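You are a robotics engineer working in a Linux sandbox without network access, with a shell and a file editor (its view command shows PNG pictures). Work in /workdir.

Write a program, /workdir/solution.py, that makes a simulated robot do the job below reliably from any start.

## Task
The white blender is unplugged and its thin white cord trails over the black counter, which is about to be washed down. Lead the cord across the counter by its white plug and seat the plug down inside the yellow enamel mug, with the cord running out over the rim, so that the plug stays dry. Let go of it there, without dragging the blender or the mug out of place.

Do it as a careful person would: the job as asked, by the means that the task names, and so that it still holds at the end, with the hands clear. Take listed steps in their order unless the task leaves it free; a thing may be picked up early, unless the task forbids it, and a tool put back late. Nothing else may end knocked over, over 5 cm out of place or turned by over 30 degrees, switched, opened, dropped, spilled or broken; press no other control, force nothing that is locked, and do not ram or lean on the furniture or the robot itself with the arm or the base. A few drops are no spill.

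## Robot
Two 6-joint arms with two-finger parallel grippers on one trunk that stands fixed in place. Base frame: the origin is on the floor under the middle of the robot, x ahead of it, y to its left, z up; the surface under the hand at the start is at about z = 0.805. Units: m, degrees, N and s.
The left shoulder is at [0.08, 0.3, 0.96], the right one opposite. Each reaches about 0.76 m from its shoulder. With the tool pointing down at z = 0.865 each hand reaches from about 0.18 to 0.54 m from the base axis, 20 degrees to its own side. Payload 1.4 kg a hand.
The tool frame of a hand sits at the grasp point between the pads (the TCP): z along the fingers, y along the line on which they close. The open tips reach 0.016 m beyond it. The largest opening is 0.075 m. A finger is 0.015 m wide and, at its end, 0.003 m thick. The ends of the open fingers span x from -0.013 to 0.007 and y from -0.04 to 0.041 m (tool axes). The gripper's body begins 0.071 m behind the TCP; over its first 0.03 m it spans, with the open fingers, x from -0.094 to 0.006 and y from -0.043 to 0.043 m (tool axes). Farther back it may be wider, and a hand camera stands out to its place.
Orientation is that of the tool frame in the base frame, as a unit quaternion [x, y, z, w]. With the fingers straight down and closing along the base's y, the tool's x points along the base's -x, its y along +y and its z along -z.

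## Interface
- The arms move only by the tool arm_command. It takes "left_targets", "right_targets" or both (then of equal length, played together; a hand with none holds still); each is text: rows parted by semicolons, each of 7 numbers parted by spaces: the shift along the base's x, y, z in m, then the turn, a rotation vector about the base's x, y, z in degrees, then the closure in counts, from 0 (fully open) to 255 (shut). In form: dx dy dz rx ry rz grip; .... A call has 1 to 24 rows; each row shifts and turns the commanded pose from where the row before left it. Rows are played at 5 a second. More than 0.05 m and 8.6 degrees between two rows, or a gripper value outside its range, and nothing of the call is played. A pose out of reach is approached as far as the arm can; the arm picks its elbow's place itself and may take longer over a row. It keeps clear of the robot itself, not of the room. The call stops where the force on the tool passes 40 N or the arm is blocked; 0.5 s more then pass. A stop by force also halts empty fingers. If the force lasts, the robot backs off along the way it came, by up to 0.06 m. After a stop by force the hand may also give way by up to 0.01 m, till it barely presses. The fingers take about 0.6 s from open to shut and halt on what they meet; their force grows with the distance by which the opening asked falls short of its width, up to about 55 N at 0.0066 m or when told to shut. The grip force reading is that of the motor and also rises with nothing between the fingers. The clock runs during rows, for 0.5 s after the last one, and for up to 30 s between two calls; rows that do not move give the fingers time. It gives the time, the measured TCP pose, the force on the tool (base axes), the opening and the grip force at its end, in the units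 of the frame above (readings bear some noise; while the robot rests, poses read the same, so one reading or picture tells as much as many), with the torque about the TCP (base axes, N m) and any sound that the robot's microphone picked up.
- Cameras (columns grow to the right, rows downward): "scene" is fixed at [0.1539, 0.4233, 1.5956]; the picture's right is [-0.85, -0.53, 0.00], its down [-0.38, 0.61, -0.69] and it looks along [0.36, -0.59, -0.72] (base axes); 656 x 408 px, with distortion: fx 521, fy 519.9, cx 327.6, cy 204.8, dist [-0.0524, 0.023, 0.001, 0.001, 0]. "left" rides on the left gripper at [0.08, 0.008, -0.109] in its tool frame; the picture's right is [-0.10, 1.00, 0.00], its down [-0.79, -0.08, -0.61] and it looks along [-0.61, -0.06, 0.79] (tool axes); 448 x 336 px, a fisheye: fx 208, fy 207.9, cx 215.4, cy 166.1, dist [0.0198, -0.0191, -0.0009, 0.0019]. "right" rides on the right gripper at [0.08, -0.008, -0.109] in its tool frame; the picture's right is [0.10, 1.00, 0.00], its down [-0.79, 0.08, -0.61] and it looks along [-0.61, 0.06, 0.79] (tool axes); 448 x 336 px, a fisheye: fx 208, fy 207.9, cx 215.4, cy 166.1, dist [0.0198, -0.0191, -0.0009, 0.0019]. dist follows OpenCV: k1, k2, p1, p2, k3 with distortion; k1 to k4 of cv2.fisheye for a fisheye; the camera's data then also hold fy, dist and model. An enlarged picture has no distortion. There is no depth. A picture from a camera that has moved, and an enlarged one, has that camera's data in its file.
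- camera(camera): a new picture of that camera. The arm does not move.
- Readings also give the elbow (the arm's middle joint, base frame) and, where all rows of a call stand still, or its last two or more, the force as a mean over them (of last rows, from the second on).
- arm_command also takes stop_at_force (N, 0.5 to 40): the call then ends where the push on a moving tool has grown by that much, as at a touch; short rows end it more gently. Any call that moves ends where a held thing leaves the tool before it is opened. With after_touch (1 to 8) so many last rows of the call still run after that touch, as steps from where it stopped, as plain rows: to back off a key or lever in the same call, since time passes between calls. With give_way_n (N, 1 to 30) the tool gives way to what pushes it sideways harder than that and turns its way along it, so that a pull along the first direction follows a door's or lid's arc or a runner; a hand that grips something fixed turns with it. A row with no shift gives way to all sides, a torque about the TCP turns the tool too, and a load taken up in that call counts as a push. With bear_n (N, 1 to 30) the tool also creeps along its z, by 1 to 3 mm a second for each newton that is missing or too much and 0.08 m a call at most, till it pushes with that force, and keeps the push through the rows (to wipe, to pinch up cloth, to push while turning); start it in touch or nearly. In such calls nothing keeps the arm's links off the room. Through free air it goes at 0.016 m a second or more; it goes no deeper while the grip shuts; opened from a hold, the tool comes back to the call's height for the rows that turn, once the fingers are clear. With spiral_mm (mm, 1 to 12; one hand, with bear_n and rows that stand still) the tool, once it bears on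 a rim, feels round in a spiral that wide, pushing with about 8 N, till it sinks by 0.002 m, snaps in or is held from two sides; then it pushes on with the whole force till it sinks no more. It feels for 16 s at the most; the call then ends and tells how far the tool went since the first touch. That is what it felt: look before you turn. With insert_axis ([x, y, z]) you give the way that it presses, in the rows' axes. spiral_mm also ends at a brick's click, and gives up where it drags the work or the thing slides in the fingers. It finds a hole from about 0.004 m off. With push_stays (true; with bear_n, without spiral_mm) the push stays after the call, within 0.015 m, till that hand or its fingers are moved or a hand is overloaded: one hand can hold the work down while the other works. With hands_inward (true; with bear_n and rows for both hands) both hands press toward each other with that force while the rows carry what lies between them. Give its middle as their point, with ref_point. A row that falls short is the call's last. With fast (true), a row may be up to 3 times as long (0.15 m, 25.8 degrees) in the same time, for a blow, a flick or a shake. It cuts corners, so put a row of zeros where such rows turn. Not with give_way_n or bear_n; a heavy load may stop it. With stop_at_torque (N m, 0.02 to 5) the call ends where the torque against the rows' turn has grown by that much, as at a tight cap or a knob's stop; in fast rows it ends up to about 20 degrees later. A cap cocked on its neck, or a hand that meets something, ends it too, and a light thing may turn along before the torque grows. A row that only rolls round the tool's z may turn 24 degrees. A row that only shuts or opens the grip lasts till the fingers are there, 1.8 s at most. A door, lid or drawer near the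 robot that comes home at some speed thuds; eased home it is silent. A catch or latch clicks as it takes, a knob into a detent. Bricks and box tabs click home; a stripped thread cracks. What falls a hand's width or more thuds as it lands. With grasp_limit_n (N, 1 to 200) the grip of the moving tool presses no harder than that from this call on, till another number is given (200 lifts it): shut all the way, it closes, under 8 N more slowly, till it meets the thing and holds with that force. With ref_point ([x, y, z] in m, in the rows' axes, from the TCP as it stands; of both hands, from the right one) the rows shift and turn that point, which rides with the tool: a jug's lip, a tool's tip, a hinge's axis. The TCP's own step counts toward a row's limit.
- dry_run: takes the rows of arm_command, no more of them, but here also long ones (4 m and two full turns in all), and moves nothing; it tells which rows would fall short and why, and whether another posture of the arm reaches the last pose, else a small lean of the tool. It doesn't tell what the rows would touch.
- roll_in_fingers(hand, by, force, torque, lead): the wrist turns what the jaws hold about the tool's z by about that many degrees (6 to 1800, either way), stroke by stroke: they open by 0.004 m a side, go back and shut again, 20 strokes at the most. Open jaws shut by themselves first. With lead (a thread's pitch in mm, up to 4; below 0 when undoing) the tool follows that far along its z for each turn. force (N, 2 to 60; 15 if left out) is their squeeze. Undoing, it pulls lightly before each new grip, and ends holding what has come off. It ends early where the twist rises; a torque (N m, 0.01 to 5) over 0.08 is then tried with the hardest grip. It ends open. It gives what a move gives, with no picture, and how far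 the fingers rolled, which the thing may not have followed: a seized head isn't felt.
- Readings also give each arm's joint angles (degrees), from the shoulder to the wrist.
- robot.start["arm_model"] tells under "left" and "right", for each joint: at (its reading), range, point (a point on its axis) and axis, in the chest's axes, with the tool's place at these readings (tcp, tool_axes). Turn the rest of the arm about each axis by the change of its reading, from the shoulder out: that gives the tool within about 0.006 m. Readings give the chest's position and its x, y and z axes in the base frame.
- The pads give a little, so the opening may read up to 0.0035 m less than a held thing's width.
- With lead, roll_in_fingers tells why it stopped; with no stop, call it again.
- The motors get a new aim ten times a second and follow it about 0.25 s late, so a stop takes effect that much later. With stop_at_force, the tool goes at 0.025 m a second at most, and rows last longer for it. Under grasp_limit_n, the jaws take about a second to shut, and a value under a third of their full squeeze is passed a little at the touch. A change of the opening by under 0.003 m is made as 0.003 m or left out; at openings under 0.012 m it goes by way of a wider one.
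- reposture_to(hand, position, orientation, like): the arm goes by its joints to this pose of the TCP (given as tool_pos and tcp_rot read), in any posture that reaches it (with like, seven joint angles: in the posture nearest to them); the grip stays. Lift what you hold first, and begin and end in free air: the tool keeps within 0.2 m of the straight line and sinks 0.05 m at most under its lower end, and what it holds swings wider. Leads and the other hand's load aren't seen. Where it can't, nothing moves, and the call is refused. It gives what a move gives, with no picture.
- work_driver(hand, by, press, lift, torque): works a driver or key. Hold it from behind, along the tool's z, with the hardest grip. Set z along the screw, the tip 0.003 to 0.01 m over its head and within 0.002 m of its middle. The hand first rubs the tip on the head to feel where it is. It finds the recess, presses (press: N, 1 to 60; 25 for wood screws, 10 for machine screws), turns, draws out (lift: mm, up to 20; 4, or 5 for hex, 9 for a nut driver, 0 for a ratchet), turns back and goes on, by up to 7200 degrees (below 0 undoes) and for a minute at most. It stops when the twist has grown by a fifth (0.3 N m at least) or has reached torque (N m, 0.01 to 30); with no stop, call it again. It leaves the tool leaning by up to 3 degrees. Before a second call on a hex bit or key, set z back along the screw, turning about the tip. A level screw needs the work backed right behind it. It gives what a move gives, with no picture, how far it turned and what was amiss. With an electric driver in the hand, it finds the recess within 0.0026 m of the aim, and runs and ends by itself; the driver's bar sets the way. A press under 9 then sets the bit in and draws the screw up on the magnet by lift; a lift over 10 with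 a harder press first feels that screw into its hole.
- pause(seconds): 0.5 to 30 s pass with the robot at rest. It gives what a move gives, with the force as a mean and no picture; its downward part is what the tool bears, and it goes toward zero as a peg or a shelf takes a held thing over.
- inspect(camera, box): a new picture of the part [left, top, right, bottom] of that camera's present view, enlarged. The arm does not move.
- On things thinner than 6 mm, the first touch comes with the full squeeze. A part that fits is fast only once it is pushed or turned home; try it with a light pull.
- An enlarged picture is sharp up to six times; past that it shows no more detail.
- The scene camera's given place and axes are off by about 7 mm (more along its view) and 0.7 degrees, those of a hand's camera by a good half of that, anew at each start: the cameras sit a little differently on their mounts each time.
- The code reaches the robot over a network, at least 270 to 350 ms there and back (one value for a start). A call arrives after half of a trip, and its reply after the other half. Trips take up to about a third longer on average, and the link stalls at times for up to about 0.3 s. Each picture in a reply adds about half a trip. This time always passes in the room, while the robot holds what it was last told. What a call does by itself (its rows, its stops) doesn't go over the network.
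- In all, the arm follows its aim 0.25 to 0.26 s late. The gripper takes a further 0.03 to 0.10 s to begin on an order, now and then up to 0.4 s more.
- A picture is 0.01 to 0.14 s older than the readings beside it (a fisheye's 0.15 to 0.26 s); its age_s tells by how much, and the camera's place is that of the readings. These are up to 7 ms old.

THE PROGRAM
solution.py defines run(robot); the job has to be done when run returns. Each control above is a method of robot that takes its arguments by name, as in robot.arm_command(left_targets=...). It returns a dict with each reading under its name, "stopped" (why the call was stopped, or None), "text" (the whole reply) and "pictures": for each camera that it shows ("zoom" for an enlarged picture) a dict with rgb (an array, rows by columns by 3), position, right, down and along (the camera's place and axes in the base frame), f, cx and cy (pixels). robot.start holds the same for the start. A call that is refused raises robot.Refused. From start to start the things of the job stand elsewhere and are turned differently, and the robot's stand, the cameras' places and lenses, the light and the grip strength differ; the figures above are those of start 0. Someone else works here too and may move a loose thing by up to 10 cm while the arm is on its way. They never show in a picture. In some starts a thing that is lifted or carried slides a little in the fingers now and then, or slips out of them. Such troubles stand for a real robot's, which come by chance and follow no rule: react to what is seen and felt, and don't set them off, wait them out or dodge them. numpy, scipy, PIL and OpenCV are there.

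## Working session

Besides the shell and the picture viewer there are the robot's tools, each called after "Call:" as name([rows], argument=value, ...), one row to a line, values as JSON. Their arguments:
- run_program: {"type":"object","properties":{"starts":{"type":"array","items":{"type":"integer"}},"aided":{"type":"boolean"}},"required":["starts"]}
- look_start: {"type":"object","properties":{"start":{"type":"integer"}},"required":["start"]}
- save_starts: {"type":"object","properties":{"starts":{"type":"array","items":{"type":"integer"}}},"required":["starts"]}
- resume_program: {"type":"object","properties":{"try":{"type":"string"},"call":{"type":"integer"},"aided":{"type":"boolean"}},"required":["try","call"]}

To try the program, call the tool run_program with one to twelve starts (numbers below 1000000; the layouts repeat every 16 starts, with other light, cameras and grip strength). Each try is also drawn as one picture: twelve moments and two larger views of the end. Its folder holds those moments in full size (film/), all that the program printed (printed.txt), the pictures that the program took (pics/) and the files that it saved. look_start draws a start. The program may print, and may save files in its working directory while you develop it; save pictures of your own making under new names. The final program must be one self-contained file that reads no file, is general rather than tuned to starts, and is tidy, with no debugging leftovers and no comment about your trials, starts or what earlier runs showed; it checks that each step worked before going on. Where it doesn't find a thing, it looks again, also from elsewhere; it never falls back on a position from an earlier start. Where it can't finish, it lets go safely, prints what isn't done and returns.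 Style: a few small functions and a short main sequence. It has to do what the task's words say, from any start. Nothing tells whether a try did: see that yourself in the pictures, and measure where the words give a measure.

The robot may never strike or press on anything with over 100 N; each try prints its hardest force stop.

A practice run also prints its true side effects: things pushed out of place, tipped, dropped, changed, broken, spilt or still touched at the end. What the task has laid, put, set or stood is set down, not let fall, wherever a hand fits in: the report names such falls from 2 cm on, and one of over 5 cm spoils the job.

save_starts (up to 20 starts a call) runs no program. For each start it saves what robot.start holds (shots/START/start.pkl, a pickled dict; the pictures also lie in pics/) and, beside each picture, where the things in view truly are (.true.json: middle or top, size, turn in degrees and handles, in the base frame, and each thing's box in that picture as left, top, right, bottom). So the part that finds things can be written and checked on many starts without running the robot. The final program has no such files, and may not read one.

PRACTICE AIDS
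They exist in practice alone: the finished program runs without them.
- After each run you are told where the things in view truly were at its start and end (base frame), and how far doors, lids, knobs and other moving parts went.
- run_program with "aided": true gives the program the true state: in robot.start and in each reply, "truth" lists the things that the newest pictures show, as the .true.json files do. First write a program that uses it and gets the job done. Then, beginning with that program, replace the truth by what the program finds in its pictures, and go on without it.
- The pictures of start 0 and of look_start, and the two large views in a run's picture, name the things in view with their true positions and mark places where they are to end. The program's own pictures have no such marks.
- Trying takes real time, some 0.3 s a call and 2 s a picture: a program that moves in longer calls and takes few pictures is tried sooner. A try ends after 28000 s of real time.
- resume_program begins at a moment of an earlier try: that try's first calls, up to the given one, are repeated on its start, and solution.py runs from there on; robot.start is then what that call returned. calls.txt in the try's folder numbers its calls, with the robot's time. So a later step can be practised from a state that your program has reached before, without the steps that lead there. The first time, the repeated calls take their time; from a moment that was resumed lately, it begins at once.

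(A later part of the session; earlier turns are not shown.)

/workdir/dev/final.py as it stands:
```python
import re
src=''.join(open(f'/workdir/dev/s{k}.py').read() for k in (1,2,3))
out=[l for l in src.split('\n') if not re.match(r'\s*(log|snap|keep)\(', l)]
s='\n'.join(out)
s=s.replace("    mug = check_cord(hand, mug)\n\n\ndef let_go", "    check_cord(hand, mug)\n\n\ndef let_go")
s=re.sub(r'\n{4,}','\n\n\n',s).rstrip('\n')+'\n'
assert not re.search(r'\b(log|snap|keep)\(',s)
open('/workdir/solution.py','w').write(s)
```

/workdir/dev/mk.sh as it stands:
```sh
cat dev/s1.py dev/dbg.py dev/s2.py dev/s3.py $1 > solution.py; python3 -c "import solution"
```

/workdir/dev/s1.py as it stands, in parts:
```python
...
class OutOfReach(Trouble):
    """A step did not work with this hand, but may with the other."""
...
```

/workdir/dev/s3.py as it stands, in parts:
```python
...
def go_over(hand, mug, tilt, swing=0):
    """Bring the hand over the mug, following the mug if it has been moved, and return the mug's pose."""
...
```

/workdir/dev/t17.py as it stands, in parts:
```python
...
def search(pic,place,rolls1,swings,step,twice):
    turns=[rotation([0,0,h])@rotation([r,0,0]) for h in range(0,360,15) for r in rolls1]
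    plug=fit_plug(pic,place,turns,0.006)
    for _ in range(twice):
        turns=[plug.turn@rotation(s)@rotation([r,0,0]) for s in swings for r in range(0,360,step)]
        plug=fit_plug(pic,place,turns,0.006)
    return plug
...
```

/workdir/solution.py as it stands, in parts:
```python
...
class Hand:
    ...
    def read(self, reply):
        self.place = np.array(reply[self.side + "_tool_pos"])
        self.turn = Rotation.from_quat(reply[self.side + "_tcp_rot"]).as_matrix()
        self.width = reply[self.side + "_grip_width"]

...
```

Call:
run_program(starts=[310,0,3,5,9,11], aided=true)

```text
start 310: the program ran to its end; ended at 111 s after 69 calls; force stops 0; side effects: none; picture: runs/031_start310/film.png
truly, at the start (base frame, m): blender plug middle [0.65, -0.053, 0.822], turned 95.0 degrees; enamel mug middle [0.569, 0.177, 0.845], turned 3.0 degrees; slice of bread middle [0.549, -0.47, 0.825]; slice of bread middle [0.549, -0.47, 0.812]; corner cupboard door bolt middle [0.472, 0.31, 0.657], slid to 0.0 (shut 0.0, open 0.03); corner cupboard latch middle [0.47, 0.233, 0.604], turned to -0.0 degrees (shut 0.0, open 90.0); aluminium beaker middle [0.62, -0.585, 0.86], turned -90.0 degrees; coffee maker switch middle [0.8, 0.314, 0.821], turned to -12.0 degrees (shut -12.0, open 12.0); sandwich press switch middle [0.729, -0.53, 0.833], turned to -7.0 degrees (shut -7.0, open 7.0); aluminium beaker middle [0.61, -0.67, 0.86], turned -90.0 degrees
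truly, at the end (base frame, m): blender plug middle [0.551, 0.193, 0.85], turned -149.0 degrees; enamel mug middle [0.571, 0.18, 0.845], turned -5.0 degrees; slice of bread middle [0.549, -0.47, 0.825]; slice of bread middle [0.549, -0.47, 0.812]; aluminium beaker middle [0.62, -0.585, 0.86], turned -90.0 degrees; aluminium beaker middle [0.61, -0.67, 0.86], turned -90.0 degrees
truly, parts that move: corner cupboard door bolt slides from 0 (shut) to 30 (open) mm: 0 at the start, 0 to 0 on the way, 0 at the end; corner cupboard latch turns from 0 (shut) to 90 (open) degrees: -0 at the start, -0 to -0 on the way, -0 at the end; coffee maker switch turns from -12 (shut) to 12 (open) degrees: -12 at the start, -12 to -12 on the way, -12 at the end; sandwich press switch turns from -7 (shut) to 7 (open) degrees: -7 at the start, -7 to -7 on the way, -7 at the end; blender dial turns from 0 (shut) to 100 (open) degrees: 0 at the start, 0 to 0 on the way, 0 at the end; blender rotor turns from 0 (shut) to 360 (open) degrees: 0 at the start, 0 to 0 on the way, 0 at the end; sandwich press plate turns from 0 (shut) to 100 (open) degrees: -0 at the start, -0 to -0 on the way, -0 at the end; coffee maker lid turns from 0 (shut) to 93 (open) degrees: -0 at the start, -0 to -0 on the way, -0 at the end
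MUG OFF 94 0.083
The plug is in the mug.

start 0: the program ran to its end; ended at 99 s after 64 calls; force stops 0; side effects: none; picture: runs/031_start0/film.png
truly, at the start (base frame, m): blender plug middle [0.55, -0.153, 0.822], turned 95.0 degrees; enamel mug middle [0.559, 0.07, 0.845], turned 51.0 degrees; corner cupboard door bolt middle [0.372, 0.21, 0.657], slid to 0.0 (shut 0.0, open 0.03); slice of bread middle [0.449, -0.57, 0.825]; slice of bread middle [0.449, -0.57, 0.812]; coffee maker switch middle [0.7, 0.214, 0.821], turned to -12.0 degrees (shut -12.0, open 12.0); corner cupboard latch middle [0.37, 0.133, 0.604], turned to -0.0 degrees (shut 0.0, open 90.0); coffee carafe middle [0.762, 0.211, 0.904], turned -144.0 degrees; aluminium beaker middle [0.52, -0.685, 0.86], turned -90.0 degrees; sandwich press switch middle [0.629, -0.63, 0.833], turned to -7.0 degrees (shut -7.0, open 7.0); blender cord middle [0.79, -0.208, 0.815]; sandwich press plate middle [0.743, -0.52, 0.898], turned to -0.0 degrees (shut 0.0, open 100.0); big water bottle middle [0.795, 0.447, 0.982], turned -84.0 degrees; sandwich press middle [0.766, -0.52, 0.839], turned -90.0 degrees; blender dial middle [0.703, 0.001, 0.872], turned to 0.0 degrees (shut 0.0, open 100.0); coffee maker middle [0.81, 0.229, 0.955], turned -82.0 degrees
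truly, at the end (base frame, m): blender plug middle [0.552, 0.075, 0.852], turned -167.0 degrees; enamel mug middle [0.566, 0.073, 0.845], turned 42.0 degrees; slice of bread middle [0.449, -0.57, 0.825]; slice of bread middle [0.449, -0.57, 0.812]; aluminium beaker middle [0.52, -0.685, 0.86], turned -90.0 degrees; sandwich press switch middle [0.629, -0.63, 0.833], turned to -7.0 degrees (shut -7.0, open 7.0); lid middle [0.795, 0.447, 1.155], turned -84.0 degrees; sandwich press plate middle [0.743, -0.52, 0.898], turned to -0.0 degrees (shut 0.0, open 100.0)
truly, parts that move: corner cupboard door bolt slides from 0 (shut) to 30 (open) mm: 0 at the start, 0 to 0 on the way, 0 at the end; coffee maker switch turns from -12 (shut) to 12 (open) degrees: -12 at the start, -12 to -12 on the way, -12 at the end; corner cupboard latch turns from 0 (shut) to 90 (open) degrees: -0 at the start, -0 to -0 on the way, -0 at the end; sandwich press switch turns from -7 (shut) to 7 (open) degrees: -7 at the start, -7 to -7 on the way, -7 at the end; sandwich press plate turns from 0 (shut) to 100 (open) degrees: -0 at the start, -0 to -0 on the way, -0 at the end; blender dial turns from 0 (shut) to 100 (open) degrees: 0 at the start, 0 to 0 on the way, 0 at the end; blender rotor turns from 0 (shut) to 360 (open) degrees: 0 at the start, 0 to 0 on the way, 0 at the end; coffee maker lid turns from 0 (shut) to 93 (open) degrees: -0 at the start, -0 to -0 on the way, -0 at the end
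MUG OFF 65 0.067
The plug is in the mug.

start 3: the program ran to its end; ended at 108 s after 66 calls; force stops 0; side effects: none; picture: runs/031_start3/film.png
truly, at the start (base frame, m): blender plug middle [0.65, -0.053, 0.822], turned 106.0 degrees; enamel mug middle [0.637, 0.114, 0.845], turned 82.0 degrees; slice of bread middle [0.549, -0.47, 0.825]; slice of bread middle [0.549, -0.47, 0.812]; corner cupboard door bolt middle [0.472, 0.31, 0.657], slid to 0.0 (shut 0.0, open 0.03); corner cupboard latch middle [0.47, 0.233, 0.604], turned to -0.0 degrees (shut 0.0, open 90.0); aluminium beaker middle [0.62, -0.585, 0.86], turned -90.0 degrees; sandwich press switch middle [0.729, -0.53, 0.833], turned to -7.0 degrees (shut -7.0, open 7.0); coffee maker switch middle [0.8, 0.314, 0.821], turned to -12.0 degrees (shut -12.0, open 12.0); aluminium beaker middle [0.61, -0.67, 0.86], turned -90.0 degrees
truly, at the end (base frame, m): blender plug middle [0.635, 0.113, 0.855], turned -157.0 degrees; enamel mug middle [0.637, 0.116, 0.845], turned 79.0 degrees; slice of bread middle [0.549, -0.47, 0.825]; slice of bread middle [0.549, -0.47, 0.812]; aluminium beaker middle [0.62, -0.585, 0.86], turned -90.0 degrees; aluminium beaker middle [0.61, -0.67, 0.86], turned -90.0 degrees
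truly, parts that move: corner cupboard door bolt slides from 0 (shut) to 30 (open) mm: 0 at the start, 0 to 0 on the way, 0 at the end; corner cupboard latch turns from 0 (shut) to 90 (open) degrees: -0 at the start, -0 to -0 on the way, -0 at the end; sandwich press switch turns from -7 (shut) to 7 (open) degrees: -7 at the start, -7 to -7 on the way, -7 at the end; coffee maker switch turns from -12 (shut) to 12 (open) degrees: -12 at the start, -12 to -12 on the way, -12 at the end; blender dial turns from 0 (shut) to 100 (open) degrees: 0 at the start, 0 to 0 on the way, 0 at the end; blender rotor turns from 0 (shut) to 360 (open) degrees: 0 at the start, 0 to 0 on the way, 0 at the end; sandwich press plate turns from 0 (shut) to 100 (open) degrees: -0 at the start, -0 to -0 on the way, -0 at the end; coffee maker lid turns from 0 (shut) to 93 (open) degrees: -0 at the start, -0 to -0 on the way, -0 at the end
MUG OFF 114 0.088
The plug is in the mug.

start 5: the program ran to its end; ended at 106 s after 70 calls; force stops 0; side effects: none; picture: runs/031_start5/film.png
truly, at the start (base frame, m): blender plug middle [0.6, -0.103, 0.822], turned 95.0 degrees; enamel mug middle [0.507, 0.136, 0.845], turned 72.0 degrees; corner cupboard door bolt middle [0.422, 0.26, 0.657], slid to 0.0 (shut 0.0, open 0.03); slice of bread middle [0.499, -0.52, 0.825]; slice of bread middle [0.499, -0.52, 0.812]; corner cupboard latch middle [0.42, 0.183, 0.604], turned to -0.0 degrees (shut 0.0, open 90.0); coffee maker switch middle [0.75, 0.264, 0.821], turned to -12.0 degrees (shut -12.0, open 12.0); aluminium beaker middle [0.57, -0.635, 0.86], turned -90.0 degrees; sandwich press switch middle [0.679, -0.58, 0.833], turned to -7.0 degrees (shut -7.0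, open 7.0); coffee carafe middle [0.812, 0.261, 0.904], turned -144.0 degrees; sandwich press plate middle [0.793, -0.47, 0.898], turned to -0.0 degrees (shut 0.0, open 100.0); blender dial middle [0.753, 0.051, 0.872], turned to 0.0 degrees (shut 0.0, open 100.0); aluminium beaker middle [0.56, -0.72, 0.86], turned -90.0 degrees; sandwich press middle [0.816, -0.47, 0.839], turned -90.0 degrees
truly, at the end (base frame, m): blender plug middle [0.498, 0.138, 0.849], turned -150.0 degrees; enamel mug middle [0.512, 0.14, 0.845], turned 63.0 degrees; slice of bread middle [0.499, -0.52, 0.825]; slice of bread middle [0.499, -0.52, 0.812]; aluminium beaker middle [0.57, -0.635, 0.86], turned -90.0 degrees; aluminium beaker middle [0.56, -0.72, 0.86], turned -90.0 degrees; sandwich press switch middle [0.679, -0.58, 0.833], turned to -7.0 degrees (shut -7.0, open 7.0)
truly, parts that move: corner cupboard door bolt slides from 0 (shut) to 30 (open) mm: 0 at the start, 0 to 0 on the way, 0 at the end; corner cupboard latch turns from 0 (shut) to 90 (open) degrees: -0 at the start, -0 to -0 on the way, -0 at the end; coffee maker switch turns from -12 (shut) to 12 (open) degrees: -12 at the start, -12 to -12 on the way, -12 at the end; sandwich press switch turns from -7 (shut) to 7 (open) degrees: -7 at the start, -7 to -7 on the way, -7 at the end; sandwich press plate turns from 0 (shut) to 100 (open) degrees: -0 at the start, -0 to -0 on the way, -0 at the end; blender dial turns from 0 (shut) to 100 (open) degrees: 0 at the start, 0 to 0 on the way, 0 at the end; blender rotor turns from 0 (shut) to 360 (open) degrees: 0 at the start, 0 to 0 on the way, 0 at the end; coffee maker lid turns from 0 (shut) to 93 (open) degrees: -0 at the start, -0 to -0 on the way,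 -0 at the end
MUG OFF 294 0.072
The plug is in the mug.

start 9: the program ran to its end; ended at 106 s after 66 calls; force stops 0; side effects: none; picture: runs/031_start9/film.png
truly, at the start (base frame, m): blender plug middle [0.55, -0.053, 0.822], turned 95.0 degrees; enamel mug middle [0.533, 0.211, 0.845], turned -43.0 degrees; slice of bread middle [0.449, -0.47, 0.825]; slice of bread middle [0.449, -0.47, 0.812]; corner cupboard door bolt middle [0.372, 0.31, 0.657], slid to 0.0 (shut 0.0, open 0.03); corner cupboard latch middle [0.37, 0.233, 0.604], turned to -0.0 degrees (shut 0.0, open 90.0); coffee maker switch middle [0.7, 0.314, 0.821], turned to -12.0 degrees (shut -12.0, open 12.0); aluminium beaker middle [0.52, -0.585, 0.86], turned -90.0 degrees; sandwich press switch middle [0.629, -0.53, 0.833], turned to -7.0 degrees (shut -7.0, open 7.0); blender dial middle [0.703, 0.101, 0.872], turned to 0.0 degrees (shut 0.0, open 100.0); sandwich press plate middle [0.743, -0.42, 0.898], turned to -0.0 degrees (shut 0.0, open 100.0); coffee carafe middle [0.762, 0.311, 0.904], turned -144.0 degrees; sandwich press middle [0.766, -0.42, 0.839], turned -90.0 degrees; aluminium beaker middle [0.51, -0.67, 0.86], turned -90.0 degrees; coffee maker middle [0.81, 0.329, 0.955], turned -82.0 degrees; blender cord middle [0.79, -0.108, 0.815]
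truly, at the end (base frame, m): blender plug middle [0.521, 0.238, 0.85], turned -164.0 degrees; enamel mug middle [0.534, 0.214, 0.845], turned -47.0 degrees; slice of bread middle [0.449, -0.47, 0.825]; slice of bread middle [0.449, -0.47, 0.812]; aluminium beaker middle [0.52, -0.585, 0.86], turned -90.0 degrees; aluminium beaker middle [0.51, -0.67, 0.86], turned -90.0 degrees; sandwich press switch middle [0.629, -0.53, 0.833], turned to -7.0 degrees (shut -7.0, open 7.0); sandwich press plate middle [0.743, -0.42, 0.898], turned to -0.0 degrees (shut 0.0, open 100.0); corner cupboard door bolt middle [0.372, 0.31, 0.657], slid to 0.0 (shut 0.0, open 0.03); coffee maker switch middle [0.7, 0.314, 0.821], turned to -12.0 degrees (shut -12.0, open 12.0)
truly, parts that move: corner cupboard door bolt slides from 0 (shut) to 30 (open) mm: 0 at the start, 0 to 0 on the way, 0 at the end; corner cupboard latch turns from 0 (shut) to 90 (open) degrees: -0 at the start, -0 to -0 on the way, -0 at the end; coffee maker switch turns from -12 (shut) to 12 (open) degrees: -12 at the start, -12 to -12 on the way, -12 at the end; sandwich press switch turns from -7 (shut) to 7 (open) degrees: -7 at the start, -7 to -7 on the way, -7 at the end; blender dial turns from 0 (shut) to 100 (open) degrees: 0 at the start, 0 to 0 on the way, 0 at the end; sandwich press plate turns from 0 (shut) to 100 (open) degrees: -0 at the start, -0 to -0 on the way, -0 at the end; blender rotor turns from 0 (shut) to 360 (open) degrees: 0 at the start, 0 to 0 on the way, 0 at the end; coffee maker lid turns from 0 (shut) to 93 (open) degrees: -0 at the start, -0 to -0 on the way, -0 at the end
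MUG OFF 153 0.061
The plug is in the mug.

start 11: the program ran to its end; ended at 100 s after 66 calls; force stops 0; side effects: none; picture: runs/031_start11/film.png
truly, at the start (base frame, m): blender plug middle [0.6, -0.153, 0.822], turned 95.0 degrees; enamel mug middle [0.582, 0.065, 0.845], turned -102.0 degrees; corner cupboard door bolt middle [0.422, 0.21, 0.657], slid to 0.0 (shut 0.0, open 0.03); slice of bread middle [0.499, -0.57, 0.825]; slice of bread middle [0.499, -0.57, 0.812]; corner cupboard latch middle [0.42, 0.133, 0.604], turned to -0.0 degrees (shut 0.0, open 90.0); coffee maker switch middle [0.75, 0.214, 0.821], turned to -12.0 degrees (shut -12.0, open 12.0); aluminium beaker middle [0.57, -0.685, 0.86], turned -90.0 degrees; coffee carafe middle [0.812, 0.211, 0.904], turned -144.0 degrees; sandwich press switch middle [0.679, -0.63, 0.833], turned to -7.0 degrees (shut -7.0, open 7.0)
truly, at the end (base frame, m): blender plug middle [0.587, 0.097, 0.853], turned -164.0 degrees; enamel mug middle [0.581, 0.069, 0.845], turned -106.0 degrees; slice of bread middle [0.499, -0.57, 0.825]; slice of bread middle [0.499, -0.57, 0.812]; aluminium beaker middle [0.57, -0.685, 0.86], turned -90.0 degrees
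truly, parts that move: corner cupboard door bolt slides from 0 (shut) to 30 (open) mm: 0 at the start, 0 to 0 on the way, 0 at the end; corner cupboard latch turns from 0 (shut) to 90 (open) degrees: -0 at the start, -0 to -0 on the way, -0 at the end; coffee maker switch turns from -12 (shut) to 12 (open) degrees: -12 at the start, -12 to -12 on the way, -12 at the end; sandwich press switch turns from -7 (shut) to 7 (open) degrees: -7 at the start, -7 to -7 on the way, -7 at the end; blender dial turns from 0 (shut) to 100 (open) degrees: 0 at the start, 0 to 0 on the way, 0 at the end; blender rotor turns from 0 (shut) to 360 (open) degrees: 0 at the start, 0 to 0 on the way, 0 at the end; sandwich press plate turns from 0 (shut) to 100 (open) degrees: -0 at the start, -0 to -0 on the way, -0 at the end; coffee maker lid turns from 0 (shut) to 93 (open) degrees: -0 at the start, -0 to -0 on the way, -0 at the end
MUG OFF 312 0.081
The plug is in the mug.
```

```bash
cd /workdir && cat > dev/x10.py <<'E'
_put=put_in
def put_in(hand,held,mug):
    if hand.side=='right':
        go_over(hand,mug,55); raise OutOfReach('emulated')
    return _put(hand,held,mug)
E
sh dev/mk.sh dev/x10.py
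```

```text
(no output)
```

Call:
run_program(starts=[1,6,9], aided=true)

```text
start 1: the program ran to its end; ended at 158 s after 98 calls; force stops 0; side effects: none; picture: runs/032_start1/film.png
truly, at the start (base frame, m): blender plug middle [0.6, -0.103, 0.822], turned 95.0 degrees; enamel mug middle [0.55, 0.195, 0.845], turned 24.0 degrees; corner cupboard door bolt middle [0.422, 0.26, 0.657], slid to 0.0 (shut 0.0, open 0.03); slice of bread middle [0.499, -0.52, 0.825]; slice of bread middle [0.499, -0.52, 0.812]; corner cupboard latch middle [0.42, 0.183, 0.604], turned to -0.0 degrees (shut 0.0, open 90.0); coffee maker switch middle [0.75, 0.264, 0.821], turned to -12.0 degrees (shut -12.0, open 12.0); aluminium beaker middle [0.57, -0.635, 0.86], turned -90.0 degrees; sandwich press switch middle [0.679, -0.58, 0.833], turned to -7.0 degrees (shut -7.0, open 7.0); coffee carafe middle [0.812, 0.261, 0.904], turned -144.0 degrees; sandwich press plate middle [0.793, -0.47, 0.898], turned to -0.0 degrees (shut 0.0, open 100.0); blender dial middle [0.753, 0.051, 0.872], turned to 0.0 degrees (shut 0.0, open 100.0)
truly, at the end (base frame, m): blender plug middle [0.535, 0.201, 0.849], turned -165.0 degrees; enamel mug middle [0.558, 0.194, 0.845], turned 18.0 degrees; slice of bread middle [0.499, -0.52, 0.825]; slice of bread middle [0.499, -0.52, 0.812]; aluminium beaker middle [0.57, -0.635, 0.86], turned -90.0 degrees; aluminium beaker middle [0.56, -0.72, 0.86], turned -90.0 degrees; sandwich press switch middle [0.679, -0.58, 0.833], turned to -7.0 degrees (shut -7.0, open 7.0)
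truly, parts that move: corner cupboard door bolt slides from 0 (shut) to 30 (open) mm: 0 at the start, 0 to 0 on the way, 0 at the end; corner cupboard latch turns from 0 (shut) to 90 (open) degrees: -0 at the start, -0 to -0 on the way, -0 at the end; coffee maker switch turns from -12 (shut) to 12 (open) degrees: -12 at the start, -12 to -12 on the way, -12 at the end; sandwich press switch turns from -7 (shut) to 7 (open) degrees: -7 at the start, -7 to -7 on the way, -7 at the end; sandwich press plate turns from 0 (shut) to 100 (open) degrees: -0 at the start, -0 to -0 on the way, -0 at the end; blender dial turns from 0 (shut) to 100 (open) degrees: 0 at the start, 0 to 0 on the way, 0 at the end; blender rotor turns from 0 (shut) to 360 (open) degrees: 0 at the start, 0 to 0 on the way, 0 at the end; coffee maker lid turns from 0 (shut) to 93 (open) degrees: -0 at the start, -0 to -0 on the way, -0 at the end
Trying again: emulated
The plug is in the mug.

start 6: the program ran to its end; ended at 156 s after 93 calls; force stops 0; side effects: none; picture: runs/032_start6/film.png
truly, at the start (base frame, m): blender plug middle [0.65, -0.053, 0.822], turned 95.0 degrees; enamel mug middle [0.569, 0.177, 0.845], turned 3.0 degrees; slice of bread middle [0.549, -0.47, 0.825]; corner cupboard door bolt middle [0.472, 0.31, 0.657], slid to 0.0 (shut 0.0, open 0.03); slice of bread middle [0.549, -0.47, 0.812]; corner cupboard latch middle [0.47, 0.233, 0.604], turned to -0.0 degrees (shut 0.0, open 90.0); aluminium beaker middle [0.62, -0.585, 0.86], turned -90.0 degrees; coffee maker switch middle [0.8, 0.314, 0.821], turned to -12.0 degrees (shut -12.0, open 12.0); sandwich press switch middle [0.729, -0.53, 0.833], turned to -7.0 degrees (shut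 -7.0, open 7.0); aluminium beaker middle [0.61, -0.67, 0.86], turned -90.0 degrees
truly, at the end (base frame, m): blender plug middle [0.549, 0.179, 0.857], turned -152.0 degrees; enamel mug middle [0.569, 0.177, 0.845], turned 3.0 degrees; slice of bread middle [0.549, -0.47, 0.825]; slice of bread middle [0.549, -0.47, 0.812]; aluminium beaker middle [0.62, -0.585, 0.86], turned -90.0 degrees; aluminium beaker middle [0.61, -0.67, 0.86], turned -90.0 degrees
truly, parts that move: corner cupboard door bolt slides from 0 (shut) to 30 (open) mm: 0 at the start, 0 to 0 on the way, 0 at the end; corner cupboard latch turns from 0 (shut) to 90 (open) degrees: -0 at the start, -0 to -0 on the way, -0 at the end; coffee maker switch turns from -12 (shut) to 12 (open) degrees: -12 at the start, -12 to -12 on the way, -12 at the end; sandwich press switch turns from -7 (shut) to 7 (open) degrees: -7 at the start, -7 to -7 on the way, -7 at the end; blender dial turns from 0 (shut) to 100 (open) degrees: 0 at the start, 0 to 0 on the way, 0 at the end; blender rotor turns from 0 (shut) to 360 (open) degrees: 0 at the start, 0 to 0 on the way, 0 at the end; sandwich press plate turns from 0 (shut) to 100 (open) degrees: -0 at the start, -0 to -0 on the way, -0 at the end; coffee maker lid turns from 0 (shut) to 93 (open) degrees: -0 at the start, -0 to -0 on the way, -0 at the end
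Trying again: emulated
The plug is in the mug.

start 9: the program ran to its end; ended at 160 s after 96 calls; force stops 0; side effects: none; picture: runs/032_start9/film.png
truly, at the start (base frame, m): blender plug middle [0.55, -0.053, 0.822], turned 95.0 degrees; enamel mug middle [0.533, 0.211, 0.845], turned -43.0 degrees; slice of bread middle [0.449, -0.47, 0.825]; slice of bread middle [0.449, -0.47, 0.812]; corner cupboard door bolt middle [0.372, 0.31, 0.657], slid to 0.0 (shut 0.0, open 0.03); corner cupboard latch middle [0.37, 0.233, 0.604], turned to -0.0 degrees (shut 0.0, open 90.0); coffee maker switch middle [0.7, 0.314, 0.821], turned to -12.0 degrees (shut -12.0, open 12.0); aluminium beaker middle [0.52, -0.585, 0.86], turned -90.0 degrees; sandwich press switch middle [0.629, -0.53, 0.833], turned to -7.0 degrees (shut -7.0, open 7.0); blender dial middle [0.703, 0.101, 0.872], turned to 0.0 degrees (shut 0.0, open 100.0); sandwich press plate middle [0.743, -0.42, 0.898], turned to -0.0 degrees (shut 0.0, open 100.0); coffee carafe middle [0.762, 0.311, 0.904], turned -144.0 degrees; sandwich press middle [0.766, -0.42, 0.839], turned -90.0 degrees; aluminium beaker middle [0.51, -0.67, 0.86], turned -90.0 degrees; coffee maker middle [0.81, 0.329, 0.955], turned -82.0 degrees; blender cord middle [0.79, -0.108, 0.815]
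truly, at the end (base frame, m): blender plug middle [0.522, 0.238, 0.851], turned -169.0 degrees; enamel mug middle [0.536, 0.213, 0.845], turned -49.0 degrees; slice of bread middle [0.449, -0.47, 0.825]; slice of bread middle [0.449, -0.47, 0.812]; aluminium beaker middle [0.52, -0.585, 0.86], turned -90.0 degrees; aluminium beaker middle [0.51, -0.67, 0.86], turned -90.0 degrees; sandwich press switch middle [0.629, -0.53, 0.833], turned to -7.0 degrees (shut -7.0, open 7.0); sandwich press plate middle [0.743, -0.42, 0.898], turned to -0.0 degrees (shut 0.0, open 100.0); corner cupboard door bolt middle [0.372, 0.31, 0.657], slid to 0.0 (shut 0.0, open 0.03); coffee maker switch middle [0.7, 0.314, 0.821], turned to -12.0 degrees (shut -12.0, open 12.0)
truly, parts that move: corner cupboard door bolt slides from 0 (shut) to 30 (open) mm: 0 at the start, 0 to 0 on the way, 0 at the end; corner cupboard latch turns from 0 (shut) to 90 (open) degrees: -0 at the start, -0 to -0 on the way, -0 at the end; coffee maker switch turns from -12 (shut) to 12 (open) degrees: -12 at the start, -12 to -12 on the way, -12 at the end; sandwich press switch turns from -7 (shut) to 7 (open) degrees: -7 at the start, -7 to -7 on the way, -7 at the end; blender dial turns from 0 (shut) to 100 (open) degrees: 0 at the start, 0 to 0 on the way, 0 at the end; sandwich press plate turns from 0 (shut) to 100 (open) degrees: -0 at the start, -0 to -0 on the way, -0 at the end; blender rotor turns from 0 (shut) to 360 (open) degrees: 0 at the start, 0 to 0 on the way, 0 at the end; coffee maker lid turns from 0 (shut) to 93 (open) degrees: -0 at the start, -0 to -0 on the way, -0 at the end
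Trying again: emulated
The plug is in the mug.
```

```bash
cd /workdir && python3 dev/final.py && python3 -c "import solution" && awk 'length>120' solution.py; wc -l solution.py; python3 - <<'E'
import ast,re
s=open('solution.py').read(); t=ast.parse(s)
names=[n.name for n in ast.walk(t) if isinstance(n,(ast.FunctionDef,ast.ClassDef))]+[x.id for n in t.body if isinstance(n,ast.Assign) for x in ast.walk(n.targets[0]) if isinstance(x,ast.Name)]
print('unused:',[n for n in names if len(re.findall(r'\b'+n+r'\b',s))<2])
print([l for l in s.split('\n') if re.search(r'truth|open\(|pickle|print\(',l)])
E
sed -n '/^def seat/,$p' solution.py
```

```text
752 solution.py
unused: ['__call__']
['            print("The plug is in the mug.")', '            print("Trying again:", trouble)', '    print("Not done: the plug is not seated in the mug.")']
def seat(hand, mug):
    """Ease the plug down past the rim with the shut fingertips."""
    hand.move(opening=0)
    mug = check_cord(hand, mug)
    heading = hand.heading_to(mug.place)
    tilt = hand.lean_for(mug.place + 0.03 * UP + 0.015 * toward(heading), heading, range(20, 75, 3))
    turn = mug.turn @ leaning(heading, tilt)
    depth = min(0.037, 0.024 / np.tan(np.radians(tilt)))
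    bottom = mug.place - depth * mug.turn[:, 2] - FINGER_CORNER[2] * turn[:, 2]
    hand.move(bottom + (depth + 0.045) * UP, turn, step=0.015)
    hand.approach(bottom, -mug.turn[:, 2], np.linspace(depth + 0.02, 0, 6))
    if hand.place[2] > bottom[2] + 0.015:
        raise Trouble("the plug did not go down")
    hand.move(hand.aim.place + (depth + 0.03) * UP, step=0.005)
    check_cord(hand, mug)


def let_go(hand):
    """Open the fingers a little and lift the hand clear, as far as that can be done."""
    with suppress(Trouble, hand.robot.Refused):
        hand.move(opening=hand.width + 0.012, rest=3)
        hand.rise(step=0.01)


def run(robot):
    """Find both things, lead the plug in and seat it; after any trouble, start from a fresh look."""
    hands = [Hand(robot, "right"), Hand(robot, "left")]
    for swing in (0, 0, -20, 20, 0, -20, 20):
        hand = hands[0]
        try:
            mug, plug = survey(take_over(hand, hands), swing)
            if plug:
                mug = lead_in(hand, plug, mug)
            hand = min(hands, key=lambda h: np.linalg.norm(mug.place - h.pivots[0]))
            seat(take_over(hand, hands), mug)
            park(hand)
            print("The plug is in the mug.")
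            return
        except (Trouble, robot.Refused) as trouble:
            print("Trying again:", trouble)
            let_go(hand)
            if isinstance(trouble, OutOfReach):
                hands.reverse()
    print("Not done: the plug is not seated in the mug.")
```

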